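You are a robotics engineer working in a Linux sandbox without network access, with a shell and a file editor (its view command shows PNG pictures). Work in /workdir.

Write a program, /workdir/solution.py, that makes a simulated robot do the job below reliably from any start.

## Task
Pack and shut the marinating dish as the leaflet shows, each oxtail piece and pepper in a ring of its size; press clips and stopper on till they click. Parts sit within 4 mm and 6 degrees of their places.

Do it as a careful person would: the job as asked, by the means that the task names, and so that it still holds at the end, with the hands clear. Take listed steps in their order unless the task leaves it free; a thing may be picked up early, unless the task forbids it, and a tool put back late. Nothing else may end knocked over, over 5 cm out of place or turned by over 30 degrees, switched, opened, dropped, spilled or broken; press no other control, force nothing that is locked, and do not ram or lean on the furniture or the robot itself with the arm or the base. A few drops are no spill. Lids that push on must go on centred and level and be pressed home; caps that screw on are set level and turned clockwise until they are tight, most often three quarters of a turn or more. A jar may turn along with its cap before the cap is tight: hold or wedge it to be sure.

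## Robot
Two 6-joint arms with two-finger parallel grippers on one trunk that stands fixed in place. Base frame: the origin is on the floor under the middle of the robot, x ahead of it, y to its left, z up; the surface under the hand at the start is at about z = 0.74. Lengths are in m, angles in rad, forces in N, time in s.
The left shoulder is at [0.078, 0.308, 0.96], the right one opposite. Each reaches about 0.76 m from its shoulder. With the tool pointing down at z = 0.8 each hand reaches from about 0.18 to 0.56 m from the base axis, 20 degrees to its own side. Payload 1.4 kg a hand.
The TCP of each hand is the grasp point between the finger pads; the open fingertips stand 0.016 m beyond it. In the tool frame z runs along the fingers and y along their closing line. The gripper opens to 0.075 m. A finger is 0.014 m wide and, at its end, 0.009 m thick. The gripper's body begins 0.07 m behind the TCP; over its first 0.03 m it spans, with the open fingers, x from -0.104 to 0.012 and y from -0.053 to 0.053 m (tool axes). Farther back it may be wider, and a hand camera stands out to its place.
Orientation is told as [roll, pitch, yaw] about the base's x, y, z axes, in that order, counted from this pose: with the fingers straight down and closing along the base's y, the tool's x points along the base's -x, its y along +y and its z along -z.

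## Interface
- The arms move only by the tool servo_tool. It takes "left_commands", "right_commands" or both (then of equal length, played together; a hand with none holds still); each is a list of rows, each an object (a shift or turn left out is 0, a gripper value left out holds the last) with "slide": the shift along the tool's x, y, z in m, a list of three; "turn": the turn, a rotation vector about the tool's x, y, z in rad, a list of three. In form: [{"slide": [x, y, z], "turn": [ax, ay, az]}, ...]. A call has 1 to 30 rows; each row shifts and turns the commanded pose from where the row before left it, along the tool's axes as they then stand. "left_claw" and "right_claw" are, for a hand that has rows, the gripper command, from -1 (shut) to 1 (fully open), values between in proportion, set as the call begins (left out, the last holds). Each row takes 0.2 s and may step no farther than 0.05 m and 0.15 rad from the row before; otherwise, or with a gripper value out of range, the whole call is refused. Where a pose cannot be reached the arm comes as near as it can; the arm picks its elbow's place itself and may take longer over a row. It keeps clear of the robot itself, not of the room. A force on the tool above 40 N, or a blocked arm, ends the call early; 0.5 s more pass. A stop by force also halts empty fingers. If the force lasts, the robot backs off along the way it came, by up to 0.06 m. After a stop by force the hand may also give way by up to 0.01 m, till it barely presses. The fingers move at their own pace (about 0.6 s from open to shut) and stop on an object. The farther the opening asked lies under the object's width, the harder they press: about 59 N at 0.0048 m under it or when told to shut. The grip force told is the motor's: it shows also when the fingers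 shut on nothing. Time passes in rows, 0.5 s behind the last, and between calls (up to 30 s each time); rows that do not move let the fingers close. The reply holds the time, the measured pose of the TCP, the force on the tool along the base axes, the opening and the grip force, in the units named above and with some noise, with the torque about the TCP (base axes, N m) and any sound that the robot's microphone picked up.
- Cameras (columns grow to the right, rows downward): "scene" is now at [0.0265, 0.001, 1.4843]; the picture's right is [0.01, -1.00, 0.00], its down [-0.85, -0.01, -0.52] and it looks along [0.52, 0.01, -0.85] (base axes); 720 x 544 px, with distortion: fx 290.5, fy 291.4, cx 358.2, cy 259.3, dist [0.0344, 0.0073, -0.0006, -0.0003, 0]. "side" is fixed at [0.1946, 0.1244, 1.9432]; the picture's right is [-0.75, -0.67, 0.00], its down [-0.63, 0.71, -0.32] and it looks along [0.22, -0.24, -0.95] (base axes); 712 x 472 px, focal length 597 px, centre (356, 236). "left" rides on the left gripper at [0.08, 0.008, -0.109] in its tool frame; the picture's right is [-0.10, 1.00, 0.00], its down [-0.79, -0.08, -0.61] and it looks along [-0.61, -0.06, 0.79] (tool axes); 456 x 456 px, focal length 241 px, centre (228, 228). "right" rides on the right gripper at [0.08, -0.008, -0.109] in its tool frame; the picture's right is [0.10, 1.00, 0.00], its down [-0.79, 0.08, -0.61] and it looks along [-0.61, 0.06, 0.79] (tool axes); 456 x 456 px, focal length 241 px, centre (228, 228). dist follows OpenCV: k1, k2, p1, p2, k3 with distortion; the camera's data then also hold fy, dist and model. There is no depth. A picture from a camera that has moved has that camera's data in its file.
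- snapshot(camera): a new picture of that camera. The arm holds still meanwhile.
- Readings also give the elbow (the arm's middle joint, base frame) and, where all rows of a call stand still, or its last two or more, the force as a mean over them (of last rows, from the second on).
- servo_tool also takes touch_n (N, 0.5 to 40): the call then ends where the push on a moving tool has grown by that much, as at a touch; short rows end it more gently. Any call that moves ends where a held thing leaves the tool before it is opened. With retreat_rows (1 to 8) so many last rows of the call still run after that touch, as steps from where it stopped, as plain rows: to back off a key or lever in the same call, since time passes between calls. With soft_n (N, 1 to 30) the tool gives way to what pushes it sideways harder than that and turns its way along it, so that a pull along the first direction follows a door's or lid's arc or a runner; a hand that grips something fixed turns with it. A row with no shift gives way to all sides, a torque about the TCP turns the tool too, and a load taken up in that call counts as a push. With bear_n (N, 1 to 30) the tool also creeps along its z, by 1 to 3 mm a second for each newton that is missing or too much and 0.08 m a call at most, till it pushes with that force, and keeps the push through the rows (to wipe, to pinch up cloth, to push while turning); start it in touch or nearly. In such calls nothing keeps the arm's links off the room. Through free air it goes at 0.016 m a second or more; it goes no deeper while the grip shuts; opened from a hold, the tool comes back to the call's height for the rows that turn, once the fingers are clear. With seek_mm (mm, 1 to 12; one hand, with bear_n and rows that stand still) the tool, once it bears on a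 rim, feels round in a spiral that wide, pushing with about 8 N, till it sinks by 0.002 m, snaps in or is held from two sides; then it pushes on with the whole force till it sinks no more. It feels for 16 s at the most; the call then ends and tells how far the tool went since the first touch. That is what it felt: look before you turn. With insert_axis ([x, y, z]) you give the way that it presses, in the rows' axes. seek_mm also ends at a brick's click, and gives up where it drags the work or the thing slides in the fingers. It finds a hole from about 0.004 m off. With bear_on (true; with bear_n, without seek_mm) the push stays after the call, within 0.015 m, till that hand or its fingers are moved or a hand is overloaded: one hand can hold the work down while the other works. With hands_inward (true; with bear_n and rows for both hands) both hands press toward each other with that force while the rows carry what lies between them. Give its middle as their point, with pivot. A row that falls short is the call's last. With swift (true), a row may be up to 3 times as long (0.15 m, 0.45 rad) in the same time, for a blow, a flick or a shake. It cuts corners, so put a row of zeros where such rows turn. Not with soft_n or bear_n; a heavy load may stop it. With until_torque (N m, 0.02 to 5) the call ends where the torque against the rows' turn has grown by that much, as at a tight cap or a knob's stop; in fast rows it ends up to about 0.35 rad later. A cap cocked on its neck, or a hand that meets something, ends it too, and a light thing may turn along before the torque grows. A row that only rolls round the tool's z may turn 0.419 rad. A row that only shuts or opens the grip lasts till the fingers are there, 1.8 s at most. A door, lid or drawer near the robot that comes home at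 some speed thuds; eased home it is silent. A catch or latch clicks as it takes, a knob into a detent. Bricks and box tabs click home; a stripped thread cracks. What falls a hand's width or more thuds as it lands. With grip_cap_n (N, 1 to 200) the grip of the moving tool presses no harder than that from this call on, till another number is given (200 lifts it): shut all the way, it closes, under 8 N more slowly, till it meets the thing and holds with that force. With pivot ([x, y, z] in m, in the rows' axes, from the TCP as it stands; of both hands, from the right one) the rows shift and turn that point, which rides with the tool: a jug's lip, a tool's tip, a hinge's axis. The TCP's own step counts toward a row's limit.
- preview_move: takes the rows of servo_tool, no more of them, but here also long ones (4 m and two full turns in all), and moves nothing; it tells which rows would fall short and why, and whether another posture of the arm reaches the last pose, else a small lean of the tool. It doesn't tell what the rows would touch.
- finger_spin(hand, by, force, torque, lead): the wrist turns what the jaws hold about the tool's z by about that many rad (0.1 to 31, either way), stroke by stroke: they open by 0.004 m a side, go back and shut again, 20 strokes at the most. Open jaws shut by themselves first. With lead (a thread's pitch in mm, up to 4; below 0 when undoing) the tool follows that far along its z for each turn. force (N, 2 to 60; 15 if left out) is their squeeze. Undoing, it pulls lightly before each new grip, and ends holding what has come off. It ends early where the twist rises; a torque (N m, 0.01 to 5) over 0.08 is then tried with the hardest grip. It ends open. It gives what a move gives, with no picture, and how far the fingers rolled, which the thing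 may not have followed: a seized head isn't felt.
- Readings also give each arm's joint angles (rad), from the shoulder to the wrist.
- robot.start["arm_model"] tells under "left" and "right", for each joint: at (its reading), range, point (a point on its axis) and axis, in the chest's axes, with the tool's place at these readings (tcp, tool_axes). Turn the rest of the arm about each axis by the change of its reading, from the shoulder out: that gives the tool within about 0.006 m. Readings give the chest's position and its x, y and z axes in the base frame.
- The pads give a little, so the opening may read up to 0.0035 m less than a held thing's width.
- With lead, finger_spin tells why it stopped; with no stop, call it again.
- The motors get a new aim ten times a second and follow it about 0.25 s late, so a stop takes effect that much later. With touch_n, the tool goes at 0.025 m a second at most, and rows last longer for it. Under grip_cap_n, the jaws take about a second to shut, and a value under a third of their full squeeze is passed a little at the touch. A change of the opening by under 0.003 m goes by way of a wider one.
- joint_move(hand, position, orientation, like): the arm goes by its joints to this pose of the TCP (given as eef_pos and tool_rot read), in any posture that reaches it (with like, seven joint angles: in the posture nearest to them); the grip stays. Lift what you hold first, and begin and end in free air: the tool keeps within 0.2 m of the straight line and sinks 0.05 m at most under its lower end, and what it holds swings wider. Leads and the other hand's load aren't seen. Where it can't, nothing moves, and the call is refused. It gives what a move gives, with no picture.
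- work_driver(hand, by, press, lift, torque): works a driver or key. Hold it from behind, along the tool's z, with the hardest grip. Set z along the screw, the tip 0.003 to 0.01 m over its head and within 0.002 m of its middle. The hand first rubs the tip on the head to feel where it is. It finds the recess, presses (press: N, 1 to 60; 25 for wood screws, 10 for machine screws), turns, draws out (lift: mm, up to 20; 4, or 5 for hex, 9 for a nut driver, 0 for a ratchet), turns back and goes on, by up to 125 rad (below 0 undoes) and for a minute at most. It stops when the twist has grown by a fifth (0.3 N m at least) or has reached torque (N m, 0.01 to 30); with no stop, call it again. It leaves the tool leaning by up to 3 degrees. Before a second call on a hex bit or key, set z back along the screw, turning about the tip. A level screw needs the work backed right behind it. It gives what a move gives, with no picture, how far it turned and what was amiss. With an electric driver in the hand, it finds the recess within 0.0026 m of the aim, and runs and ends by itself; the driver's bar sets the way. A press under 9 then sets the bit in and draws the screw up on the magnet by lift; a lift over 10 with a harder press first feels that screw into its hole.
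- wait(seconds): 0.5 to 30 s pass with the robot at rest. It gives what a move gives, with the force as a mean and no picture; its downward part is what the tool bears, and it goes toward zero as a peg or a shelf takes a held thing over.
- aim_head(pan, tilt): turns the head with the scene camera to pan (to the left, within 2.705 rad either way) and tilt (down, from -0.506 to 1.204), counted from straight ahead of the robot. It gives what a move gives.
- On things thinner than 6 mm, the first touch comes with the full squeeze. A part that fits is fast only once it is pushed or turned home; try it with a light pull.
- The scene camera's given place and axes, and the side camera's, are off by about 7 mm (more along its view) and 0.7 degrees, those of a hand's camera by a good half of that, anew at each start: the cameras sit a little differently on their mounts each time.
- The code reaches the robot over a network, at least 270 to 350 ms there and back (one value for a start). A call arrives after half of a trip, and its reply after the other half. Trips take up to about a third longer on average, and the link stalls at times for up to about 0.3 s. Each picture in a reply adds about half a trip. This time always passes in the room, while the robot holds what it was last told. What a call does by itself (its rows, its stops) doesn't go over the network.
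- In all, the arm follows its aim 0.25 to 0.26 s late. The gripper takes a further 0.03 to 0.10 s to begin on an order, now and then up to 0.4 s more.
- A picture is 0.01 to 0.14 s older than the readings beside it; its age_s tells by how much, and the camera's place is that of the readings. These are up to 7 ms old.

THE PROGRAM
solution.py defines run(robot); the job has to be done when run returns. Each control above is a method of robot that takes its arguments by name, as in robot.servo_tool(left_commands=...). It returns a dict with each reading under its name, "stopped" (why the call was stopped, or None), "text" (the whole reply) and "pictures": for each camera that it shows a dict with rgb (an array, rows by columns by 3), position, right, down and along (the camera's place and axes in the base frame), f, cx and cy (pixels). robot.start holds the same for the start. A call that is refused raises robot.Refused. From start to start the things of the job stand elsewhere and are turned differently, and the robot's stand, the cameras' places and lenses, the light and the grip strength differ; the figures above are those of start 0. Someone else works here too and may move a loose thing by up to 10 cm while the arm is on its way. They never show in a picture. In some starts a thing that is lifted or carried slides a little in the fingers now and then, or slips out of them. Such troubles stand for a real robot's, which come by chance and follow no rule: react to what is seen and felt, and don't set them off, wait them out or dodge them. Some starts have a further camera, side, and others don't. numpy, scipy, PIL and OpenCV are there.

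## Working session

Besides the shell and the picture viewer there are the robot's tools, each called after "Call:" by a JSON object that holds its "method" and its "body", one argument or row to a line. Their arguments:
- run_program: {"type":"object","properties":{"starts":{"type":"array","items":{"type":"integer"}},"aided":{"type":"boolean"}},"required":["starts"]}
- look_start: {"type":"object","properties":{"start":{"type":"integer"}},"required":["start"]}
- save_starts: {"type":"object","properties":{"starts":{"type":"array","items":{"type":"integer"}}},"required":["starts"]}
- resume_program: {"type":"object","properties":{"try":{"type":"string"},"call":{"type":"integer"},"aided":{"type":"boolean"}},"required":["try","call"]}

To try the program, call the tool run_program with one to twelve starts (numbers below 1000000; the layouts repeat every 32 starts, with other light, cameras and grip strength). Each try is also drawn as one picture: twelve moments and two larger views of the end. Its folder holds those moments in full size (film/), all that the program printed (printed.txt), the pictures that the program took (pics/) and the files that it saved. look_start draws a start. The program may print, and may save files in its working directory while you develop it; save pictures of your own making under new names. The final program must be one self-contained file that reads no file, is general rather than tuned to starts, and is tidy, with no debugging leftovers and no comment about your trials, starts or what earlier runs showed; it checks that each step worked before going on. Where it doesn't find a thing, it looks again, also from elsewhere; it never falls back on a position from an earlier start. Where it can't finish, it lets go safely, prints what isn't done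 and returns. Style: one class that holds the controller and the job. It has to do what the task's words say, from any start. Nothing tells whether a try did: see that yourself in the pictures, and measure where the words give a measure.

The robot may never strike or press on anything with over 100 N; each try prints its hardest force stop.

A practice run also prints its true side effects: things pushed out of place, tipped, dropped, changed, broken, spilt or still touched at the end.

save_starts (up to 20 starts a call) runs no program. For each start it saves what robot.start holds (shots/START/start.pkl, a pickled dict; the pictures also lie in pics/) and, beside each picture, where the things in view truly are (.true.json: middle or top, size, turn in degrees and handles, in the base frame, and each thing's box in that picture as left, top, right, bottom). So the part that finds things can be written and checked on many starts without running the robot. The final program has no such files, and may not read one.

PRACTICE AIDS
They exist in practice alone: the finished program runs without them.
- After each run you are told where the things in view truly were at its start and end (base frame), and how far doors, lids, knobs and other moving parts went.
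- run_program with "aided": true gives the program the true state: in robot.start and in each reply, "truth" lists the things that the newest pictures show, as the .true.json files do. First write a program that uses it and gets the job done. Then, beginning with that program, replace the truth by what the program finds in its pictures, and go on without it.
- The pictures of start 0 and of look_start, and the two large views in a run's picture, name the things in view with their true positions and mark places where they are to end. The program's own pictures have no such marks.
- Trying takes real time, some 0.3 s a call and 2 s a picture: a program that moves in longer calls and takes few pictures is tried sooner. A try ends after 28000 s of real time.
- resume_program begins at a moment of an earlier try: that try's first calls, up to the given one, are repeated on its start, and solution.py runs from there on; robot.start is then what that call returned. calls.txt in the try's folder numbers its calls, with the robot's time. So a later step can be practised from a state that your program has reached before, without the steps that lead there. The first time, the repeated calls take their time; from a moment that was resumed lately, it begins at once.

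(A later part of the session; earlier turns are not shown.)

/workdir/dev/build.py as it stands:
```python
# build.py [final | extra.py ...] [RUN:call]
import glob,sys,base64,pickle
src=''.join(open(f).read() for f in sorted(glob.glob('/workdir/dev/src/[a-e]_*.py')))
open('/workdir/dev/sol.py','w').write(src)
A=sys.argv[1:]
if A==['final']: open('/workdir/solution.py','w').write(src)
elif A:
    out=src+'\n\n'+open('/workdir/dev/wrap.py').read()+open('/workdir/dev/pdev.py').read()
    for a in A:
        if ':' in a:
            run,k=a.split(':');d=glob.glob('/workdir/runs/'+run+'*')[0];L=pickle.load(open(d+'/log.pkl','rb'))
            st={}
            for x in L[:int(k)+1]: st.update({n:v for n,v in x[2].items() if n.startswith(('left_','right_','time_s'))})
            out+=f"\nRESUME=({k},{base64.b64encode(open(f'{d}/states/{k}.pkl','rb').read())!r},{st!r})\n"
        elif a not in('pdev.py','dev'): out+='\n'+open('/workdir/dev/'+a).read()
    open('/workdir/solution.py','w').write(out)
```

```bash
cd /workdir/dev; cat src/e_job.py | tail -n +421
```

```text
        return self.heard.rfind("snap") > self.heard.rfind("pop")

    def click(self, carry, goal):
        """Lead a clip or the stopper in by sight, and press till it clicks."""
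        hand, depth, self.heard = carry.hand, carry.site.depth, ""

        def aim(nudge):
            return shift(*carry.site.pose()[:3, :2] @ nudge) @ self.take_aim(carry, 0.004)

        def is_in(least):       # a stopper that is held a little askew clicks only once it is let go and pressed
            return self.clicked() or carry.thing.kind is STOPPER and self.height(hand, goal) < least

        for nudge in NUDGES:
            self.lower(hand, goal, (depth + 0.015, depth + 0.006))
            goal = aim(nudge)
            if apart(goal, self.tool(hand)) > 0.0015:
                self.lower(hand, goal, (depth + 0.003,))
            free = self.lag(hand)
            leaning = free + give(hand, self.joints(hand, goal)) @ (0, 0, -2.5)
            if self.lower(hand, goal, (depth - 0.008,)) < depth - 0.003 and not self.clicked():
                goal = aim(nudge)
                self.lower(hand, goal, (-0.003,))
                for force, sway in ((2, 0), (1, 2), (1, 3.5), (10, 0)):
                    if not is_in(0.002):
                        self.push(hand, goal, leaning, force, sway)
            if is_in(0.004):
                carry.thing.seat = carry.site
                return self.glide(hand, [self.tool(hand)], end_lag=leaning)
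            self.straight(hand, shift(z=depth + 0.022) @ goal, 0.01, end_lag=free)
        raise Setback("the " + carry.thing.kind.name + " does not go in")

    def press(self, hand, thing, tool):
        """Press a clip or the stopper home with the shut fingertips, the hand turned as in the given pose."""
        top = thing.pose[:3, 3] + (0, 0, thing.hull()[:, 2].max())
        goal = shift(*top - apply(tool, (np.clip(-40 * tool[2, 0], -7, 7) * MM, 0, 16 * MM))) @ tool
        self.heard = ""
        self.travel(hand, shift(z=0.03) @ goal)
        self.drive(hand, [], 4, gap=0, grip_cap_n=30)
        self.lower(hand, goal, (0.016, 0.007))
        free = self.lag(hand)
        self.lower(hand, goal, (-0.003,))
        for force, sway in ((6, 0), (14, 0), (8, 2), (22, 0)):
            if not self.clicked():
                self.push(hand, goal, free, force, sway)
        self.straight(hand, shift(z=HOVER) @ goal, end_lag=0)

    def put(self, carry):
        hand, site, kind = carry.hand, carry.site, carry.thing.kind
        if carry.slide is not None:
            self.drag(carry)
        elif kind in FOOD + (RACK,) and self.nearly_on(carry.thing, site):
            self.lift(hand, 0.018)
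            self.settle(carry)
        elif not site.final:
            self.touch_down(hand, self.bring(carry))
        elif kind in FOOD:
            self.lower(hand, self.bring(carry), (site.depth + 0.005, 0.017))
            self.settle(carry)
        else:
            (self.insert if kind in FLAT else self.click)(carry, self.bring(carry))
        self.stand(carry.thing, site.pose() @ turn(2, heading(self.held(hand)) - heading(site.pose())))
        return self.release(hand)

    def correct(self, carry, tool, share=1.0):
        """Take the thing with the tool in this pose, and move it by that share of the way to its seat."""
        hand, thing, site = carry.hand, carry.thing, carry.site.pose()
        seat = thing.pose @ step(between(thing.pose, site @ turn(2, self.spin_on(site, thing))) * share)
        gap = self.arms[hand].held_gap + RELEASE if thing.kind in FOOD else self.opening(carry, tool)[0]
        self.travel(hand, self.above(hand, tool, gap, self.rise(thing.pose), [thing]), gap)
        self.close_on(carry, tool, gap, np.linalg.solve(tool, thing.pose))
        if thing.kind is RACK:
            self.lift(hand, 0.018)
        self.touch_down(hand, seat @ np.linalg.inv(self.arms[hand].in_hand), 0.004)
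        self.stand(thing, seat)
        return self.release(hand)

    # ------------------------------------------------------------ checking

    def host_in_view(self, hand, host, view=None, near=None, points=None):
        """A picture of the host and its pose in it; if the given picture will not do, others are taken."""
        views = []
        while len(views) < 3:
            if view is None:
                whole = apply(self.one(DISH).pose, box(0, 0, 140, 82, 45, 45))
                view = self.go_and_look(hand, whole if points is None or views else points, views, near=near)
            pose = self.locate(view, host)
            if pose is not None:
                self.update(host, pose)
                return view, pose
            views, view = views + [view], None
        raise Setback("the " + host.kind.name + " is not where it was seen")

    @staticmethod
    def spin_on(seat, thing):
        """The turn on the seat that is nearest to the thing's heading among those that leave it well placed."""
        turned = heading(thing.pose) - heading(seat)
        return turned if thing.kind.turns == ANY else turned - wrap(turned, math.pi)

    def measure(self, view, host_pose, thing, site):
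        """How far the thing is from its site in this picture, as a step in the site's axes; None if it is not seen."""
        place, spin = host_pose @ site.offset, turn(2, self.spin_on(site.pose(), thing))
        known, thing.pose = thing.pose, place @ spin
        pose = self.locate(view, thing, 0.015, free=True)
        thing.pose = known
        if pose is None:
            return None
        miss = between(place @ spin, pose)
        self.stand(thing, site.pose() @ spin @ upright(miss[0], miss[1], 0, miss[5]))
        return miss

    @staticmethod
    def sits(kind, miss, leeway):
        highest = miss[2] + abs(miss[3]) * 0.078 + abs(miss[4]) * 0.12
        off = np.linalg.norm(miss[:2])
        if kind is LID:
            return off < 0.0032 and highest < 0.0045
        return off < leeway if kind in FOOD else off + 0.04 * abs(miss[5]) < leeway and highest < 0.009

    def confirm(self, carry, tool):
        """Look where the thing has come to rest and set it right; it is done only once it is seen on its seat."""
        hand, thing, site, kind = carry.hand, carry.thing, carry.site, carry.thing.kind
        if kind in CLICKING and site.final and not self.clicked():
            thing.seat = None
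            self.press(hand, thing, tool)
            thing.seat = site if self.clicked() else None
        if kind in CLICKING or thing.seat or not site.final:
            return
        for share in (1.0, 0.65, 0.65, None):
            eye = self.tool(hand) @ MOUNT[hand]
            steep = kind in FOOD and apart(eye, thing.pose) < math.tan(12 * DEG) * (eye[2, 3] - thing.pose[2, 3] - 0.03)
            points = apply(thing.pose, thing.hull()) if kind in FOOD else None
            view, host_pose = self.host_in_view(hand, site.host, self.look(hand) if steep else None, points=points)
            miss = self.measure(view, host_pose, thing, site)
            if miss is None:
                raise Setback("the " + kind.name + " is not where it was put", thing)
            leeway = min((1.4 if kind is RACK else 2.0) + 0.25 * thing.tries, 3.4) * MM
            thing.seat, thing.tries = site if self.sits(kind, miss, leeway) else None, thing.tries + 1
            if thing.seat or kind is LID or not share or np.linalg.norm(miss[:2]) > 0.008:
                return
            tool = self.correct(carry, tool, share)

    def on_lid(self):
        return [thing for thing in self.all(*CLICKING) if thing.seat]

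    def press_again(self):
        """After a pop, press the parts on the lid in turn till the missing click comes, or see which one is off."""
        for thing in self.on_lid():
            carry = self.direct(thing, thing.seat, self.options(thing, thing.pose))
            if self.latched < len(self.on_lid()) and np.isfinite(carry.cost):
                self.park(OTHER[carry.hand])
                self.host_in_view(carry.hand, thing.seat.host, near=thing.pose @ carry.grasp())
                self.press(carry.hand, thing, thing.pose @ carry.grasp())
        if self.latched < len(self.on_lid()):
            self.inspect(self.on_lid())
        self.latched = len(self.on_lid())

    def inspect(self, things, closely=False):
        """Look whether these things are all still on their seats; those that are not count as loose again."""
        host = things[0].seat.host
        hand = min(SIDE, key=lambda hand: (not self.arms[hand].calibrated, apart(host.pose, shift(*SHOULDER[hand]))))
        self.park(OTHER[hand])
        view, dish_pose = self.host_in_view(hand, host.seat.host) if host.kind is RACK else (None, None)
        if view:        # the rack creeps a little as it is packed
            self.measure(view, dish_pose, host, host.seat)
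        view, host_pose = self.host_in_view(hand, host, view)
        for thing in things:
            known = thing.pose
            seen = thing.tries and not closely and self.measure(view, host_pose, thing, thing.seat) is not None
            if seen and apart(known, thing.pose) < 0.002:
                thing.pose = known
                if self.good_enough(thing, thing.seat):
                    continue
            close_up = self.host_in_view(hand, host, points=apply(thing.pose, thing.hull()))
            miss = self.measure(*close_up, thing, thing.seat)
            if miss is None or not self.sits(thing.kind, miss, 5 * MM) or not self.good_enough(thing, thing.seat):
                thing.seat = None
            if miss is None:
                raise Setback("the " + thing.kind.name + " is no longer where it was put", thing)

    def good_enough(self, thing, seat):
        """Whether the thing may stay where it is on its seat; the harder it is to set right, the more is let pass."""
        off = apart(thing.pose, seat.pose())
        if self.finishing and thing.kind in FOOD and off < 5 * MM:
            off = self.astray(thing)
        if not min(2.55 + 0.15 * thing.tries, 3.5) * MM < off < 5 * MM:
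            return off < 5 * MM
        return thing.tries > 7 or not np.isfinite(self.direct(thing, seat, self.options(thing, thing.pose)).cost)

    def centred(self, rack):
        """The pose that the rack would have in the very middle of the dish."""
        return rack.seat.pose() @ turn(2, self.spin_on(rack.seat.pose(), rack))

    def astray(self, food):
        """How far a piece is from the middle of its ring, or from where that would be if the rack were centred."""
        rack = self.one(RACK)
        return max(min(apart(food.pose, pose @ ring) for ring in RINGS) for pose in (rack.pose, self.centred(rack)))

    def touch_up(self):
        """Before the lid goes on, centre the rack and look closely at each piece; False if that has been seen to."""
        if not self.centre_rack() and self.finishing:
            return False
        self.finishing, self.stirred = True, True
        self.inspect(self.all(*FOOD), closely=True)
        self.stirred = False
        return True

    def centre_rack(self):
        """Shift the packed rack to the middle of the dish if it has crept too far out; False if there is no need."""
        rack = self.one(RACK)
        crept = max(apart(rack.pose @ ring, self.centred(rack) @ ring) for ring in RINGS)
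        if crept < (2.2 + 0.5 * self.centrings) * MM or self.centrings == 3:
            return False
        if crept < 3 * MM and max(map(self.astray, self.all(*FOOD))) < 2.7 * MM:
            return False
        carry = self.direct(rack, rack.seat, self.options(rack, rack.pose))
        if not np.isfinite(carry.cost):
            return False
        hand, self.centrings, self.stirred = carry.hand, self.centrings + 1, True
        self.park(OTHER[hand])
        self.travel(hand, shift(z=self.rise(rack.pose)) @ rack.pose @ carry.grasp(), 0.03)
        self.host_in_view(hand, rack, self.look(hand))
        self.correct(carry, rack.pose @ carry.grasp())
        return True

    # ------------------------------------------------------------ the job

    def back_off(self, hand):
        """Rise toward free air, as far as the arm reaches."""
        tool = self.tool(hand)
        poses = np.array([shift(z=height) @ tool for height in np.linspace(0, np.clip(0.87 - tool[2, 3], 0, 0.07), 8)])
        self.straight(hand, poses[np.cumprod(self.strain(hand, poses[1:], 0.0) < 9).sum()], end_lag=0)

    def put_back(self, hand):
        """Set what the hand holds down where it came from."""
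        thing, tool = self.arms[hand].holds, self.tool(hand)
        back = thing.pose @ np.linalg.inv(self.arms[hand].in_hand)
        if apart(tool, back) > 0.02 or np.linalg.norm(between(tool, back)[3:]) > 5 * DEG:
            self.back_off(hand)
            self.travel(hand, shift(z=self.rise(thing.pose)) @ back)
        return self.touch_down(hand, back)

    def let_go(self):
        """Free both hands: what is still held goes back, or else straight down till it rests."""
        for hand, arm in self.arms.items():
            if thing := arm.holds:
                if not thing.seat and (self.slipped(hand) or self.attempt(lambda: self.put_back(hand)) is None):
                    self.things = [other for other in self.things if other is not thing]
                    if self.pinching(hand):
                        self.straight(hand, shift(z=TABLE - self.held(hand)[2, 3]) @ self.tool(hand), 0.007, touch_n=10)
                arm.holds = None
                self.drive(hand, [], 3, gap=arm.held_gap + RELEASE)
            for _ in range(3):
                if self.pinching(hand):
                    self.drive(hand, [], 4, gap=self.gap(hand) + 0.008)
            if self.tool(hand)[2, 3] < 0.85:
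                self.back_off(hand)

    def to_do(self):
        """The leaflet's steps that are not done, each with its empty seats."""
        def empty(kind, offset):
            return not any(thing.seat and apart(thing.seat.offset, offset) < 0.01 for thing in self.all(kind))

        steps = [(kind, host, [offset for offset in offsets if empty(kind, offset)], depth)
                 for kind, host, offsets, depth in STEPS]
        return [entry for entry in steps if entry[2]]

    def slide_back(self):
        """Return a dish that had to be slid far to where it stood; False if there is no need."""
        if apart(self.slid, np.eye(4)) < 0.04:
            return False
        carry = self.dragging(self.one(LID), self.one(DISH).pose @ np.linalg.inv(self.slid))
        if not np.isfinite(carry.cost):
            raise Setback("no hand can slide the dish back")
        self.park(OTHER[carry.hand])
        if self.grasp(carry):
            self.put(carry)
        return True

    def advance(self):
        """Make the next move of the job; False once all is done."""
        if self.latched < len(self.on_lid()):
            self.press_again()
        if self.stirred and (packed := [food for food in self.all(*FOOD) if food.seat]):
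            self.inspect(packed)
        self.stirred = False
        if not self.to_do():
            return self.slide_back()
        kind, host, offsets, depth = self.to_do()[0]
        if kind is LID and not self.covered() and self.touch_up():
            return True
        self.scan(OXTAIL if kind in OXTAIL else (kind,))
        if not self.loose(kind):
            raise Setback("a " + kind.name + " is not to be seen", *self.loose(*OXTAIL))
        for hand, arm in self.arms.items():
            if not arm.calibrated and (hand == "left" or kind is not RACK):
                self.calibrate(hand)
        if host is RACK:        # a rack that is off the dish's middle is partly made up for
            halfway = step(between(self.one(RACK).pose, self.centred(self.one(RACK))) / 2)
            offsets = [halfway @ offset for offset in offsets]
        seats = [Site(self.one(host), offset, depth, True) for offset in offsets]
        for thing, seat in ((thing, seat) for thing in self.loose(kind) for seat in seats):
            if kind in FOOD and self.good_enough(thing, seat):
                thing.seat, self.stirred = seat, True
                return True
        carry = self.plan(self.loose(kind), seats)
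        if not self.arms[carry.hand].calibrated:
            self.calibrate(carry.hand)
            return True
        self.park(OTHER[carry.hand])
        if self.grasp(carry):
            self.stirred = kind in FOOD and carry.site.final
            self.daring = self.daring if carry.slide is not None else 0.0
            self.confirm(carry, self.put(carry))
        return True

    def attempt(self, *moves):
        """The result of the last of these moves, or None if one of them meets with a setback."""
        try:
            return [move() for move in moves][-1]
        except (Setback, self.robot.Refused, ArithmeticError, ValueError, cv2.error) as setback:
            print("Setback:", *setback.args[:1])
            self.shunned += [(hand, self.tool(hand)) for hand, arm in self.arms.items() if not arm.parked]
            self.things = [thing for thing in self.things if thing.seat or thing not in setback.args[1:]]
            return None

    def run(self):
        busy, idle, most = None, 0, 0
        while busy is not False and idle < PATIENCE:
            busy = self.attempt(self.advance) if busy else self.attempt(self.let_go, self.survey, self.advance)
            seated = sum(thing.seat is not None for thing in self.things)
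            idle, most = 0 if seated > most else idle + 1, max(most, seated)
        self.attempt(self.let_go)
        for hand in SIDE:
            self.attempt(lambda: self.park(hand))
        missing = ", ".join(f"{len(offsets)} x {kind.name}" for kind, _, offsets, _ in self.to_do())
        print("Not done: " + missing if missing else "The dish is packed and shut.")


def run(robot):
    DishPacker(robot).run()
```

```bash
cd /workdir/dev; python build.py pat.py; cat pat.py
```

```text
PATIENCE=10
```

Call:
{"method": "run_program", "body": {
  "starts": [110,120,127,112,114,115,116,117,119,121,122,123],
  "aided": true
}}

```text
start 110: the program ran to its end; ended at 1315 s after 530 calls; force stops 0; side effects: none; picture: runs/044_start110/film.png
truly, at the start (base frame, m): marinating dish middle [0.339, -0.223, 0.77], turned -84.0 degrees; marinating rack middle [0.579, 0.173, 0.761], turned 76.0 degrees; large curried oxtail piece middle [0.33, 0.273, 0.757], turned -169.0 degrees; large curried oxtail piece middle [0.374, 0.08, 0.761], turned -12.0 degrees; large curried oxtail piece middle [0.296, 0.017, 0.761], turned 55.0 degrees; large curried oxtail piece middle [0.32, 0.166, 0.761], turned 122.0 degrees; small curried oxtail piece middle [0.304, 0.093, 0.761], turned -79.0 degrees; small curried oxtail piece middle [0.362, 0.006, 0.761], turned -12.0 degrees; scotch bonnet pepper middle [0.486, -0.038, 0.756], turned 37.0 degrees; scotch bonnet pepper middle [0.553, -0.148, 0.756], turned -168.0 degrees; marinating lid middle [0.377, -0.556, 0.757], turned 154.0 degrees; lid clip middle [0.501, -0.244, 0.751], turned -113.0 degrees; lid clip middle [0.547, -0.297, 0.751], turned -81.0 degrees; lid clip middle [0.526, -0.198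, 0.751], turned 90.0 degrees; lid clip middle [0.484, -0.315, 0.751], turned -54.0 degrees; vent stopper middle [0.538, -0.353, 0.752], turned -117.0 degrees
truly, at the end (base frame, m): marinating dish middle [0.34, -0.223, 0.77], turned -84.0 degrees; marinating rack middle [0.34, -0.223, 0.767], turned 96.0 degrees; large curried oxtail piece middle [0.296, -0.15, 0.77], turned 104.0 degrees; large curried oxtail piece middle [0.385, -0.294, 0.77], turned -165.0 degrees; large curried oxtail piece middle [0.369, -0.142, 0.77], turned 40.0 degrees; large curried oxtail piece middle [0.31, -0.302, 0.77], turned -35.0 degrees; small curried oxtail piece middle [0.385, -0.218, 0.77], turned -61.0 degrees; small curried oxtail piece middle [0.297, -0.227, 0.77], turned 37.0 degrees; scotch bonnet pepper middle [0.345, -0.259, 0.769], turned 51.0 degrees; scotch bonnet pepper middle [0.336, -0.187, 0.769], turned 167.0 degrees; marinating lid middle [0.34, -0.223, 0.81], turned 96.0 degrees; lid clip middle [0.316, -0.365, 0.799], turned 95.0 degrees; lid clip middle [0.364, -0.081, 0.799], turned -84.0 degrees; lid clip middle [0.391, -0.357, 0.799], turned 96.0 degrees; lid clip middle [0.288, -0.088, 0.799], turned 95.0 degrees; vent stopper middle [0.34, -0.223, 0.828], turned -117.0 degrees
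The dish is packed and shut.

start 120: the program ran to its end; ended at 1639 s after 614 calls; force stops 0; side effects: none; picture: runs/044_start120/film.png
truly, at the start (base frame, m): marinating dish middle [0.344, -0.094, 0.77], turned -86.0 degrees; marinating rack middle [0.599, 0.231, 0.761], turned -147.0 degrees; large curried oxtail piece middle [0.37, 0.208, 0.761], turned 176.0 degrees; large curried oxtail piece middle [0.357, 0.381, 0.757], turned 42.0 degrees; large curried oxtail piece middle [0.286, 0.125, 0.761], turned 64.0 degrees; large curried oxtail piece middle [0.286, 0.275, 0.761], turned 131.0 degrees; small curried oxtail piece middle [0.282, 0.201, 0.761], turned -70.0 degrees; small curried oxtail piece middle [0.354, 0.124, 0.761], turned -3.0 degrees; scotch bonnet pepper middle [0.51, -0.048, 0.756], turned 72.0 degrees; scotch bonnet pepper middle [0.501, -0.17, 0.756], turned -57.0 degrees; marinating lid middle [0.406, -0.38, 0.757], turned 179.0 degrees; lid clip middle [0.515, -0.223, 0.751], turned 79.0 degrees; lid clip middle [0.489, 0.044, 0.751], turned 31.0 degrees; lid clip middle [0.22, 0.008, 0.751], turned 158.0 degrees; lid clip middle [0.562, -0.17, 0.751], turned 16.0 degrees; vent stopper middle [0.541, -0.107, 0.752], turned -102.0 degrees
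truly, at the end (base frame, m): marinating dish middle [0.369, -0.102, 0.77], turned -87.0 degrees; marinating rack middle [0.37, -0.102, 0.767], turned 93.0 degrees; large curried oxtail piece middle [0.326, -0.027, 0.77], turned -121.0 degrees; large curried oxtail piece middle [0.335, -0.18, 0.77], turned -39.0 degrees; large curried oxtail piece middle [0.413, -0.177, 0.77], turned -144.0 degrees; large curried oxtail piece middle [0.401, -0.024, 0.77], turned -60.0 degrees; small curried oxtail piece middle [0.326, -0.105, 0.77], turned -72.0 degrees; small curried oxtail piece middle [0.414, -0.098, 0.77], turned -50.0 degrees; scotch bonnet pepper middle [0.367, -0.065, 0.769], turned -74.0 degrees; scotch bonnet pepper middle [0.373, -0.139, 0.769], turned -49.0 degrees; marinating lid middle [0.369, -0.102, 0.81], turned 93.0 degrees; lid clip middle [0.338, -0.243, 0.799], turned -87.0 degrees; lid clip middle [0.399, 0.039, 0.799], turned -87.0 degrees; lid clip middle [0.414, -0.239, 0.799], turned -87.0 degrees; lid clip middle [0.323, 0.035, 0.799], turned -87.0 degrees; vent stopper middle [0.369, -0.102, 0.828], turned 112.0 degrees
Setback: the left hand met something on its way down
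The dish is packed and shut.

start 127: the program ran to its end; ended at 1751 s after 700 calls; force stops 0; side effects: none; picture: runs/044_start127/film.png
truly, at the start (base frame, m): marinating dish middle [0.405, -0.2, 0.77], turned -90.0 degrees; marinating rack middle [0.625, 0.165, 0.761], turned 99.0 degrees; large curried oxtail piece middle [0.475, 0.265, 0.757], turned -141.0 degrees; large curried oxtail piece middle [0.402, 0.086, 0.761], turned -3.0 degrees; large curried oxtail piece middle [0.334, 0.012, 0.761], turned 64.0 degrees; large curried oxtail piece middle [0.328, 0.317, 0.757], turned 50.0 degrees; small curried oxtail piece middle [0.33, 0.088, 0.761], turned -70.0 degrees; small curried oxtail piece middle [0.402, 0.011, 0.761], turned -3.0 degrees; scotch bonnet pepper middle [0.528, -0.196, 0.756], turned 123.0 degrees; scotch bonnet pepper middle [0.595, -0.139, 0.756], turned -2.0 degrees; marinating lid middle [0.447, -0.485, 0.757], turned -179.0 degrees; lid clip middle [0.54, -0.133, 0.751], turned -13.0 degrees; lid clip middle [0.531, -0.247, 0.751], turned -91.0 degrees; lid clip middle [0.539, -0.281, 0.751], turned 91.0 degrees; lid clip middle [0.601, -0.337, 0.751], turned 8.0 degrees; vent stopper middle [0.538, -0.345, 0.752], turned 15.0 degrees
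truly, at the end (base frame, m): marinating dish middle [0.309, -0.191, 0.77], turned -90.0 degrees; marinating rack middle [0.31, -0.191, 0.767], turned 90.0 degrees; large curried oxtail piece middle [0.348, -0.116, 0.77], turned 171.0 degrees; large curried oxtail piece middle [0.272, -0.27, 0.77], turned -133.0 degrees; large curried oxtail piece middle [0.27, -0.115, 0.77], turned -116.0 degrees; large curried oxtail piece middle [0.347, -0.267, 0.77], turned 176.0 degrees; small curried oxtail piece middle [0.265, -0.192, 0.77], turned -98.0 degrees; small curried oxtail piece middle [0.354, -0.189, 0.77], turned 39.0 degrees; scotch bonnet pepper middle [0.309, -0.226, 0.769], turned 118.0 degrees; scotch bonnet pepper middle [0.31, -0.155, 0.769], turned 30.0 degrees; marinating lid middle [0.309, -0.192, 0.81], turned 90.0 degrees; lid clip middle [0.347, -0.052, 0.799], turned 90.0 degrees; lid clip middle [0.271, -0.052, 0.799], turned -90.0 degrees; lid clip middle [0.347, -0.33, 0.799], turned 90.0 degrees; lid clip middle [0.271, -0.33, 0.799], turned -90.0 degrees; vent stopper middle [0.309, -0.192, 0.828], turned 62.0 degrees
Setback: the dish is not where it was seen
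Setback: the hand does not get down to the large oxtail
Setback: the dish is not where it was seen
The dish is packed and shut.

start 112: the program ran to its end; ended at 1193 s after 472 calls; force stops 0; side effects: none; picture: runs/044_start112/film.png
truly, at the start (base frame, m): marinating dish middle [0.318, -0.092, 0.77], turned -86.0 degrees; marinating rack middle [0.581, 0.262, 0.761], turned 96.0 degrees; large curried oxtail piece middle [0.364, 0.281, 0.761], turned -79.0 degrees; large curried oxtail piece middle [0.353, 0.206, 0.761], turned -12.0 degrees; large curried oxtail piece middle [0.275, 0.143, 0.761], turned 55.0 degrees; large curried oxtail piece middle [0.298, 0.292, 0.761], turned 122.0 degrees; small curried oxtail piece middle [0.52, 0.05, 0.757], turned -87.0 degrees; small curried oxtail piece middle [0.341, 0.132, 0.761], turned -12.0 degrees; scotch bonnet pepper middle [0.506, -0.095, 0.756], turned -21.0 degrees; scotch bonnet pepper middle [0.462, -0.229, 0.756], turned 0.0 degrees; marinating lid middle [0.408, -0.402, 0.757], turned -178.0 degrees; lid clip middle [0.45, -0.106, 0.751], turned -143.0 degrees; lid clip middle [0.456, 0.028, 0.751], turned -48.0 degrees; lid clip middle [0.54, 0.108, 0.751], turned -75.0 degrees; lid clip middle [0.484, -0.153, 0.751], turned 88.0 degrees; vent stopper middle [0.382, -0.286, 0.752], turned -154.0 degrees
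truly, at the end (base frame, m): marinating dish middle [0.318, -0.092, 0.77], turned -86.0 degrees; marinating rack middle [0.319, -0.093, 0.767], turned 94.0 degrees; large curried oxtail piece middle [0.275, -0.018, 0.77], turned -126.0 degrees; large curried oxtail piece middle [0.287, -0.171, 0.77], turned -22.0 degrees; large curried oxtail piece middle [0.36, -0.166, 0.77], turned 102.0 degrees; large curried oxtail piece middle [0.35, -0.015, 0.77], turned -38.0 degrees; small curried oxtail piece middle [0.362, -0.09, 0.77], turned -46.0 degrees; small curried oxtail piece middle [0.275, -0.096, 0.77], turned 72.0 degrees; scotch bonnet pepper middle [0.322, -0.13, 0.769], turned -178.0 degrees; scotch bonnet pepper middle [0.315, -0.056, 0.769], turned -161.0 degrees; marinating lid middle [0.319, -0.093, 0.81], turned 94.0 degrees; lid clip middle [0.366, -0.229, 0.799], turned 94.0 degrees; lid clip middle [0.271, 0.044, 0.799], turned 93.0 degrees; lid clip middle [0.347, 0.049, 0.799], turned -85.0 degrees; lid clip middle [0.29, -0.234, 0.799], turned -86.0 degrees; vent stopper middle [0.319, -0.093, 0.828], turned -121.0 degrees
The dish is packed and shut.

start 114: the program ran to its end; ended at 1536 s after 616 calls; force stops 0; side effects: none; picture: runs/044_start114/film.png
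truly, at the start (base frame, m): marinating dish middle [0.396, -0.206, 0.77], turned -94.0 degrees; marinating rack middle [0.614, 0.192, 0.761], turned 102.0 degrees; large curried oxtail piece middle [0.482, -0.006, 0.757], turned -95.0 degrees; large curried oxtail piece middle [0.398, 0.135, 0.761], turned 32.0 degrees; large curried oxtail piece middle [0.344, 0.023, 0.761], turned 64.0 degrees; large curried oxtail piece middle [0.336, 0.308, 0.757], turned 40.0 degrees; small curried oxtail piece middle [0.473, 0.281, 0.757], turned -10.0 degrees; small curried oxtail piece middle [0.412, 0.022, 0.761], turned -3.0 degrees; scotch bonnet pepper middle [0.572, -0.13, 0.756], turned -28.0 degrees; scotch bonnet pepper middle [0.567, -0.029, 0.756], turned 23.0 degrees; marinating lid middle [0.46, -0.49, 0.757], turned -1.0 degrees; lid clip middle [0.593, -0.264, 0.751], turned 161.0 degrees; lid clip middle [0.524, -0.188, 0.751], turned -179.0 degrees; lid clip middle [0.532, -0.303, 0.751], turned 134.0 degrees; lid clip middle [0.522, -0.36, 0.751], turned -20.0 degrees; vent stopper middle [0.522, -0.081, 0.752], turned -102.0 degrees
truly, at the end (base frame, m): marinating dish middle [0.397, -0.206, 0.77], turned -94.0 degrees; marinating rack middle [0.398, -0.206, 0.767], turned 86.0 degrees; large curried oxtail piece middle [0.43, -0.286, 0.77], turned 97.0 degrees; large curried oxtail piece middle [0.363, -0.126, 0.77], turned 76.0 degrees; large curried oxtail piece middle [0.354, -0.279, 0.77], turned -45.0 degrees; large curried oxtail piece middle [0.44, -0.134, 0.77], turned 31.0 degrees; small curried oxtail piece middle [0.354, -0.204, 0.77], turned -20.0 degrees; small curried oxtail piece middle [0.442, -0.208, 0.77], turned 26.0 degrees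; scotch bonnet pepper middle [0.395, -0.242, 0.769], turned 148.0 degrees; scotch bonnet pepper middle [0.399, -0.171, 0.769], turned 132.0 degrees; marinating lid middle [0.397, -0.206, 0.81], turned 86.0 degrees; lid clip middle [0.444, -0.07, 0.799], turned -94.0 degrees; lid clip middle [0.425, -0.347, 0.799], turned 86.0 degrees; lid clip middle [0.35, -0.342, 0.799], turned 86.0 degrees; lid clip middle [0.368, -0.065, 0.799], turned 87.0 degrees; vent stopper middle [0.397, -0.206, 0.828], turned 76.0 degrees
Setback: the right hand does not come up
The dish is packed and shut.

start 115: the program ran to its end; ended at 1403 s after 564 calls; force stops 0; side effects: none; picture: runs/044_start115/film.png
truly, at the start (base frame, m): marinating dish middle [0.313, -0.17, 0.77], turned -92.0 degrees; marinating rack middle [0.596, 0.209, 0.761], turned -168.0 degrees; large curried oxtail piece middle [0.274, 0.334, 0.757], turned 116.0 degrees; large curried oxtail piece middle [0.389, 0.211, 0.761], turned -176.0 degrees; large curried oxtail piece middle [0.276, 0.069, 0.761], turned 51.0 degrees; large curried oxtail piece middle [0.309, 0.216, 0.761], turned 118.0 degrees; small curried oxtail piece middle [0.289, 0.144, 0.761], turned -83.0 degrees; small curried oxtail piece middle [0.342, 0.053, 0.761], turned -16.0 degrees; scotch bonnet pepper middle [0.433, -0.064, 0.756], turned 179.0 degrees; scotch bonnet pepper middle [0.477, -0.003, 0.756], turned -41.0 degrees; marinating lid middle [0.436, -0.478, 0.757], turned -2.0 degrees; lid clip middle [0.491, -0.072, 0.751], turned -147.0 degrees; lid clip middle [0.505, -0.173, 0.751], turned 62.0 degrees; lid clip middle [0.473, -0.255, 0.751], turned -20.0 degrees; lid clip middle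 [0.516, -0.292, 0.751], turned -170.0 degrees; vent stopper middle [0.549, -0.024, 0.752], turned 151.0 degrees
truly, at the end (base frame, m): marinating dish middle [0.313, -0.17, 0.77], turned -92.0 degrees; marinating rack middle [0.314, -0.169, 0.767], turned 88.0 degrees; large curried oxtail piece middle [0.352, -0.095, 0.77], turned -54.0 degrees; large curried oxtail piece middle [0.347, -0.245, 0.77], turned 103.0 degrees; large curried oxtail piece middle [0.272, -0.244, 0.77], turned 122.0 degrees; large curried oxtail piece middle [0.279, -0.091, 0.77], turned 43.0 degrees; small curried oxtail piece middle [0.359, -0.17, 0.77], turned -79.0 degrees; small curried oxtail piece middle [0.268, -0.167, 0.77], turned -36.0 degrees; scotch bonnet pepper middle [0.314, -0.132, 0.769], turned -77.0 degrees; scotch bonnet pepper middle [0.311, -0.204, 0.769], turned -107.0 degrees; marinating lid middle [0.313, -0.17, 0.81], turned -92.0 degrees; lid clip middle [0.279, -0.03, 0.799], turned -92.0 degrees; lid clip middle [0.347, -0.31, 0.799], turned -92.0 degrees; lid clip middle [0.271, -0.308, 0.799], turned -91.0 degrees; lid clip middle [0.355, -0.032, 0.799], turned -91.0 degrees; vent stopper middle [0.313, -0.17, 0.828], turned 123.0 degrees
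The dish is packed and shut.

start 116: the program ran to its end; ended at 1415 s after 558 calls; force stops 0; side effects: none; picture: runs/044_start116/film.png
truly, at the start (base frame, m): marinating dish middle [0.366, -0.103, 0.77], turned -94.0 degrees; marinating rack middle [0.583, 0.25, 0.761], turned -95.0 degrees; large curried oxtail piece middle [0.354, 0.275, 0.761], turned -70.0 degrees; large curried oxtail piece middle [0.354, 0.2, 0.761], turned -3.0 degrees; large curried oxtail piece middle [0.286, 0.125, 0.761], turned 64.0 degrees; large curried oxtail piece middle [0.268, 0.408, 0.757], turned 136.0 degrees; small curried oxtail piece middle [0.448, 0.301, 0.757], turned -106.0 degrees; small curried oxtail piece middle [0.354, 0.124, 0.761], turned -3.0 degrees; scotch bonnet pepper middle [0.508, -0.186, 0.756], turned -3.0 degrees; scotch bonnet pepper middle [0.55, 0.012, 0.756], turned 109.0 degrees; marinating lid middle [0.388, -0.389, 0.757], turned -1.0 degrees; lid clip middle [0.508, -0.086, 0.751], turned -86.0 degrees; lid clip middle [0.494, 0.011, 0.751], turned -16.0 degrees; lid clip middle [0.232, -0.036, 0.751], turned -151.0 degrees; lid clip middle [0.497, -0.256, 0.751], turned -53.0 degrees; vent stopper middle [0.552, -0.127, 0.752], turned 101.0 degrees
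truly, at the end (base frame, m): marinating dish middle [0.366, -0.103, 0.77], turned -94.0 degrees; marinating rack middle [0.367, -0.103, 0.767], turned -93.0 degrees; large curried oxtail piece middle [0.333, -0.025, 0.77], turned -137.0 degrees; large curried oxtail piece middle [0.323, -0.178, 0.77], turned -74.0 degrees; large curried oxtail piece middle [0.399, -0.182, 0.77], turned -139.0 degrees; large curried oxtail piece middle [0.409, -0.029, 0.77], turned -62.0 degrees; small curried oxtail piece middle [0.323, -0.101, 0.77], turned -104.0 degrees; small curried oxtail piece middle [0.411, -0.105, 0.77], turned -63.0 degrees; scotch bonnet pepper middle [0.364, -0.14, 0.769], turned 29.0 degrees; scotch bonnet pepper middle [0.37, -0.068, 0.769], turned 67.0 degrees; marinating lid middle [0.366, -0.103, 0.81], turned -94.0 degrees; lid clip middle [0.337, 0.038, 0.799], turned -94.0 degrees; lid clip middle [0.413, 0.034, 0.799], turned -94.0 degrees; lid clip middle [0.395, -0.244, 0.799], turned -94.0 degrees; lid clip middle [0.319, -0.239, 0.799], turned -94.0 degrees; vent stopper middle [0.366, -0.103, 0.828], turned -46.0 degrees
The dish is packed and shut.

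start 117: the program ran to its end; ended at 1400 s after 557 calls; force stops 0; side effects: none; picture: runs/044_start117/film.png
truly, at the start (base frame, m): marinating dish middle [0.295, -0.1, 0.77], turned -90.0 degrees; marinating rack middle [0.449, 0.2, 0.761], turned -90.0 degrees; large curried oxtail piece middle [0.311, 0.412, 0.757], turned 121.0 degrees; large curried oxtail piece middle [0.312, 0.192, 0.761], turned -2.0 degrees; large curried oxtail piece middle [0.245, 0.116, 0.761], turned 65.0 degrees; large curried oxtail piece middle [0.328, 0.333, 0.757], turned 93.0 degrees; small curried oxtail piece middle [0.291, 0.266, 0.761], turned -90.0 degrees; small curried oxtail piece middle [0.313, 0.116, 0.761], turned -2.0 degrees; scotch bonnet pepper middle [0.436, 0.047, 0.756], turned -80.0 degrees; scotch bonnet pepper middle [0.5, 0.044, 0.756], turned 54.0 degrees; marinating lid middle [0.319, -0.456, 0.757], turned 113.0 degrees; lid clip middle [0.497, -0.28, 0.751], turned 31.0 degrees; lid clip middle [0.437, -0.082, 0.751], turned 106.0 degrees; lid clip middle [0.468, -0.215, 0.751], turned 97.0 degrees; lid clip middle [0.472, -0.161, 0.751], turned 32.0 degrees; vent stopper middle [0.423, -0.005, 0.752], turned 155.0 degrees
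truly, at the end (base frame, m): marinating dish middle [0.295, -0.1, 0.77], turned -90.0 degrees; marinating rack middle [0.297, -0.1, 0.767], turned -90.0 degrees; large curried oxtail piece middle [0.258, -0.023, 0.77], turned 53.0 degrees; large curried oxtail piece middle [0.336, -0.024, 0.77], turned -45.0 degrees; large curried oxtail piece middle [0.334, -0.177, 0.77], turned -139.0 degrees; large curried oxtail piece middle [0.256, -0.176, 0.77], turned 136.0 degrees; small curried oxtail piece middle [0.253, -0.1, 0.77], turned -24.0 degrees; small curried oxtail piece middle [0.34, -0.1, 0.77], turned 11.0 degrees; scotch bonnet pepper middle [0.296, -0.135, 0.769], turned -120.0 degrees; scotch bonnet pepper middle [0.295, -0.063, 0.769], turned 18.0 degrees; marinating lid middle [0.295, -0.099, 0.81], turned -91.0 degrees; lid clip middle [0.334, 0.039, 0.799], turned 89.0 degrees; lid clip middle [0.258, 0.039, 0.799], turned -91.0 degrees; lid clip middle [0.332, -0.239, 0.799], turned -90.0 degrees; lid clip middle [0.256, -0.239, 0.799], turned -90.0 degrees; vent stopper middle [0.295, -0.099, 0.828], turned -56.0 degrees
The dish is packed and shut.

start 119: the program ran to its end; ended at 1895 s after 729 calls; force stops 0; side effects: none; picture: runs/044_start119/film.png
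truly, at the start (base frame, m): marinating dish middle [0.38, -0.091, 0.77], turned -93.0 degrees; marinating rack middle [0.613, 0.271, 0.761], turned -12.0 degrees; large curried oxtail piece middle [0.532, 0.119, 0.757], turned -71.0 degrees; large curried oxtail piece middle [0.404, 0.2, 0.761], turned -3.0 degrees; large curried oxtail piece middle [0.336, 0.125, 0.761], turned 64.0 degrees; large curried oxtail piece middle [0.416, 0.38, 0.757], turned 140.0 degrees; small curried oxtail piece middle [0.274, 0.235, 0.757], turned 138.0 degrees; small curried oxtail piece middle [0.404, 0.124, 0.761], turned -3.0 degrees; scotch bonnet pepper middle [0.532, 0.047, 0.756], turned -89.0 degrees; scotch bonnet pepper middle [0.597, -0.003, 0.756], turned -47.0 degrees; marinating lid middle [0.453, -0.414, 0.757], turned 179.0 degrees; lid clip middle [0.525, -0.099, 0.751], turned -20.0 degrees; lid clip middle [0.578, -0.073, 0.751], turned -72.0 degrees; lid clip middle [0.529, -0.251, 0.751], turned -116.0 degrees; lid clip middle [0.604, -0.12, 0.751], turned -67.0 degrees; vent stopper middle [0.533, -0.028, 0.752], turned 9.0 degrees
truly, at the end (base frame, m): marinating dish middle [0.38, -0.091, 0.77], turned -93.0 degrees; marinating rack middle [0.378, -0.092, 0.767], turned -93.0 degrees; large curried oxtail piece middle [0.336, -0.165, 0.77], turned 109.0 degrees; large curried oxtail piece middle [0.343, -0.012, 0.77], turned -106.0 degrees; large curried oxtail piece middle [0.411, -0.168, 0.77], turned 30.0 degrees; large curried oxtail piece middle [0.42, -0.018, 0.77], turned -54.0 degrees; small curried oxtail piece middle [0.334, -0.089, 0.77], turned 134.0 degrees; small curried oxtail piece middle [0.42, -0.094, 0.77], turned -62.0 degrees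; scotch bonnet pepper middle [0.378, -0.055, 0.769], turned -142.0 degrees; scotch bonnet pepper middle [0.376, -0.127, 0.769], turned -10.0 degrees; marinating lid middle [0.453, -0.414, 0.757], turned 179.0 degrees; lid clip middle [0.525, -0.099, 0.751], turned -20.0 degrees; lid clip middle [0.578, -0.073, 0.751], turned -72.0 degrees; lid clip middle [0.529, -0.251, 0.751], turned -116.0 degrees; lid clip middle [0.604, -0.12, 0.751], turned -67.0 degrees; vent stopper middle [0.533, -0.028, 0.752], turned 9.0 degrees
Setback: the fingers have not got the small oxtail
Not done: 1 x lid, 4 x clip, 1 x stopper

start 121: the program ran to its end; ended at 1609 s after 657 calls; force stops 0; side effects: none; picture: runs/044_start121/film.png
truly, at the start (base frame, m): marinating dish middle [0.355, -0.2, 0.77], turned -90.0 degrees; marinating rack middle [0.577, 0.116, 0.761], turned -167.0 degrees; large curried oxtail piece middle [0.344, 0.166, 0.761], turned -67.0 degrees; large curried oxtail piece middle [0.349, 0.283, 0.757], turned 177.0 degrees; large curried oxtail piece middle [0.285, 0.013, 0.761], turned 67.0 degrees; large curried oxtail piece middle [0.242, 0.291, 0.757], turned -81.0 degrees; small curried oxtail piece middle [0.229, -0.113, 0.757], turned -14.0 degrees; small curried oxtail piece middle [0.352, 0.016, 0.761], turned 0.0 degrees; scotch bonnet pepper middle [0.546, -0.023, 0.756], turned 170.0 degrees; scotch bonnet pepper middle [0.494, -0.094, 0.756], turned 66.0 degrees; marinating lid middle [0.394, -0.532, 0.757], turned 159.0 degrees; lid clip middle [0.527, -0.265, 0.751], turned 17.0 degrees; lid clip middle [0.507, -0.163, 0.751], turned 106.0 degrees; lid clip middle [0.56, -0.325, 0.751], turned 177.0 degrees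; lid clip middle [0.517, -0.204, 0.751], turned 75.0 degrees; vent stopper middle [0.545, -0.106, 0.752], turned 83.0 degrees
truly, at the end (base frame, m): marinating dish middle [0.374, -0.2, 0.77], turned -91.0 degrees; marinating rack middle [0.375, -0.2, 0.767], turned 89.0 degrees; large curried oxtail piece middle [0.334, -0.276, 0.77], turned 152.0 degrees; large curried oxtail piece middle [0.336, -0.122, 0.77], turned 79.0 degrees; large curried oxtail piece middle [0.409, -0.277, 0.77], turned 107.0 degrees; large curried oxtail piece middle [0.412, -0.124, 0.77], turned 17.0 degrees; small curried oxtail piece middle [0.331, -0.199, 0.77], turned -105.0 degrees; small curried oxtail piece middle [0.418, -0.201, 0.77], turned 28.0 degrees; scotch bonnet pepper middle [0.376, -0.237, 0.769], turned 110.0 degrees; scotch bonnet pepper middle [0.376, -0.164, 0.769], turned 64.0 degrees; marinating lid middle [0.374, -0.199, 0.81], turned 89.0 degrees; lid clip middle [0.41, -0.339, 0.799], turned -91.0 degrees; lid clip middle [0.334, -0.338, 0.799], turned 89.0 degrees; lid clip middle [0.338, -0.06, 0.799], turned -91.0 degrees; lid clip middle [0.414, -0.061, 0.799], turned 89.0 degrees; vent stopper middle [0.374, -0.199, 0.828], turned 107.0 degrees
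The dish is packed and shut.

start 122: the program ran to its end; ended at 1678 s after 653 calls; force stops 0; side effects: none; picture: runs/044_start122/film.png
truly, at the start (base frame, m): marinating dish middle [0.355, -0.15, 0.77], turned -90.0 degrees; marinating rack middle [0.544, 0.26, 0.761], turned -32.0 degrees; large curried oxtail piece middle [0.338, 0.265, 0.761], turned -71.0 degrees; large curried oxtail piece middle [0.338, 0.19, 0.761], turned -4.0 degrees; large curried oxtail piece middle [0.269, 0.116, 0.761], turned 63.0 degrees; large curried oxtail piece middle [0.271, 0.266, 0.761], turned 130.0 degrees; small curried oxtail piece middle [0.266, 0.192, 0.761], turned -71.0 degrees; small curried oxtail piece middle [0.337, 0.114, 0.761], turned -4.0 degrees; scotch bonnet pepper middle [0.545, 0.035, 0.756], turned 148.0 degrees; scotch bonnet pepper middle [0.484, -0.159, 0.756], turned 107.0 degrees; marinating lid middle [0.395, -0.522, 0.757], turned -50.0 degrees; lid clip middle [0.559, -0.133, 0.751], turned -157.0 degrees; lid clip middle [0.482, -0.239, 0.751], turned 2.0 degrees; lid clip middle [0.242, -0.158, 0.751], turned -26.0 degrees; lid clip middle [0.55, -0.279, 0.751], turned -139.0 degrees; vent stopper middle [0.506, -0.08, 0.752], turned -59.0 degrees
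truly, at the end (base frame, m): marinating dish middle [0.371, -0.158, 0.77], turned -90.0 degrees; marinating rack middle [0.372, -0.159, 0.767], turned -90.0 degrees; large curried oxtail piece middle [0.409, -0.083, 0.77], turned 110.0 degrees; large curried oxtail piece middle [0.409, -0.233, 0.77], turned 88.0 degrees; large curried oxtail piece middle [0.332, -0.235, 0.77], turned 142.0 degrees; large curried oxtail piece middle [0.333, -0.08, 0.77], turned 63.0 degrees; small curried oxtail piece middle [0.327, -0.157, 0.77], turned 72.0 degrees; small curried oxtail piece middle [0.415, -0.158, 0.77], turned 28.0 degrees; scotch bonnet pepper middle [0.372, -0.124, 0.769], turned 98.0 degrees; scotch bonnet pepper middle [0.371, -0.194, 0.769], turned -139.0 degrees; marinating lid middle [0.372, -0.158, 0.81], turned -90.0 degrees; lid clip middle [0.41, -0.019, 0.799], turned 90.0 degrees; lid clip middle [0.334, -0.019, 0.799], turned 90.0 degrees; lid clip middle [0.333, -0.297, 0.799], turned -90.0 degrees; lid clip middle [0.409, -0.297, 0.799], turned 90.0 degrees; vent stopper middle [0.372, -0.158, 0.828], turned -49.0 degrees
The dish is packed and shut.

start 123: the program ran to its end; ended at 1702 s after 659 calls; force stops 0; side effects: none; picture: runs/044_start123/film.png
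truly, at the start (base frame, m): marinating dish middle [0.405, -0.2, 0.77], turned -90.0 degrees; marinating rack middle [0.599, 0.122, 0.761], turned -90.0 degrees; large curried oxtail piece middle [0.343, 0.17, 0.761], turned 113.0 degrees; large curried oxtail piece middle [0.39, 0.092, 0.761], turned -7.0 degrees; large curried oxtail piece middle [0.318, 0.022, 0.761], turned 60.0 degrees; large curried oxtail piece middle [0.397, 0.285, 0.757], turned 81.0 degrees; small curried oxtail piece middle [0.319, 0.099, 0.761], turned -74.0 degrees; small curried oxtail piece middle [0.385, 0.017, 0.761], turned -7.0 degrees; scotch bonnet pepper middle [0.484, 0.012, 0.756], turned -169.0 degrees; scotch bonnet pepper middle [0.594, -0.308, 0.756], turned 68.0 degrees; marinating lid middle [0.457, -0.469, 0.757], turned 6.0 degrees; lid clip middle [0.533, -0.187, 0.751], turned -59.0 degrees; lid clip middle [0.607, -0.115, 0.751], turned 139.0 degrees; lid clip middle [0.275, -0.152, 0.751], turned -169.0 degrees; lid clip middle [0.531, -0.246, 0.751], turned -72.0 degrees; vent stopper middle [0.542, -0.104, 0.752], turned 12.0 degrees
truly, at the end (base frame, m): marinating dish middle [0.405, -0.2, 0.77], turned -90.0 degrees; marinating rack middle [0.405, -0.2, 0.767], turned -90.0 degrees; large curried oxtail piece middle [0.369, -0.124, 0.77], turned -102.0 degrees; large curried oxtail piece middle [0.443, -0.277, 0.77], turned -164.0 degrees; large curried oxtail piece middle [0.442, -0.124, 0.77], turned 34.0 degrees; large curried oxtail piece middle [0.367, -0.276, 0.77], turned 138.0 degrees; small curried oxtail piece middle [0.361, -0.2, 0.77], turned 136.0 degrees; small curried oxtail piece middle [0.449, -0.199, 0.77], turned 30.0 degrees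; scotch bonnet pepper middle [0.406, -0.236, 0.769], turned -11.0 degrees; scotch bonnet pepper middle [0.404, -0.163, 0.769], turned 64.0 degrees; marinating lid middle [0.406, -0.201, 0.81], turned -90.0 degrees; lid clip middle [0.367, -0.339, 0.799], turned -90.0 degrees; lid clip middle [0.443, -0.34, 0.799], turned -90.0 degrees; lid clip middle [0.368, -0.061, 0.799], turned -89.0 degrees; lid clip middle [0.444, -0.062, 0.799], turned 91.0 degrees; vent stopper middle [0.406, -0.201, 0.828], turned 41.0 degrees
Setback: the right hand does not come up
The dish is packed and shut.
```

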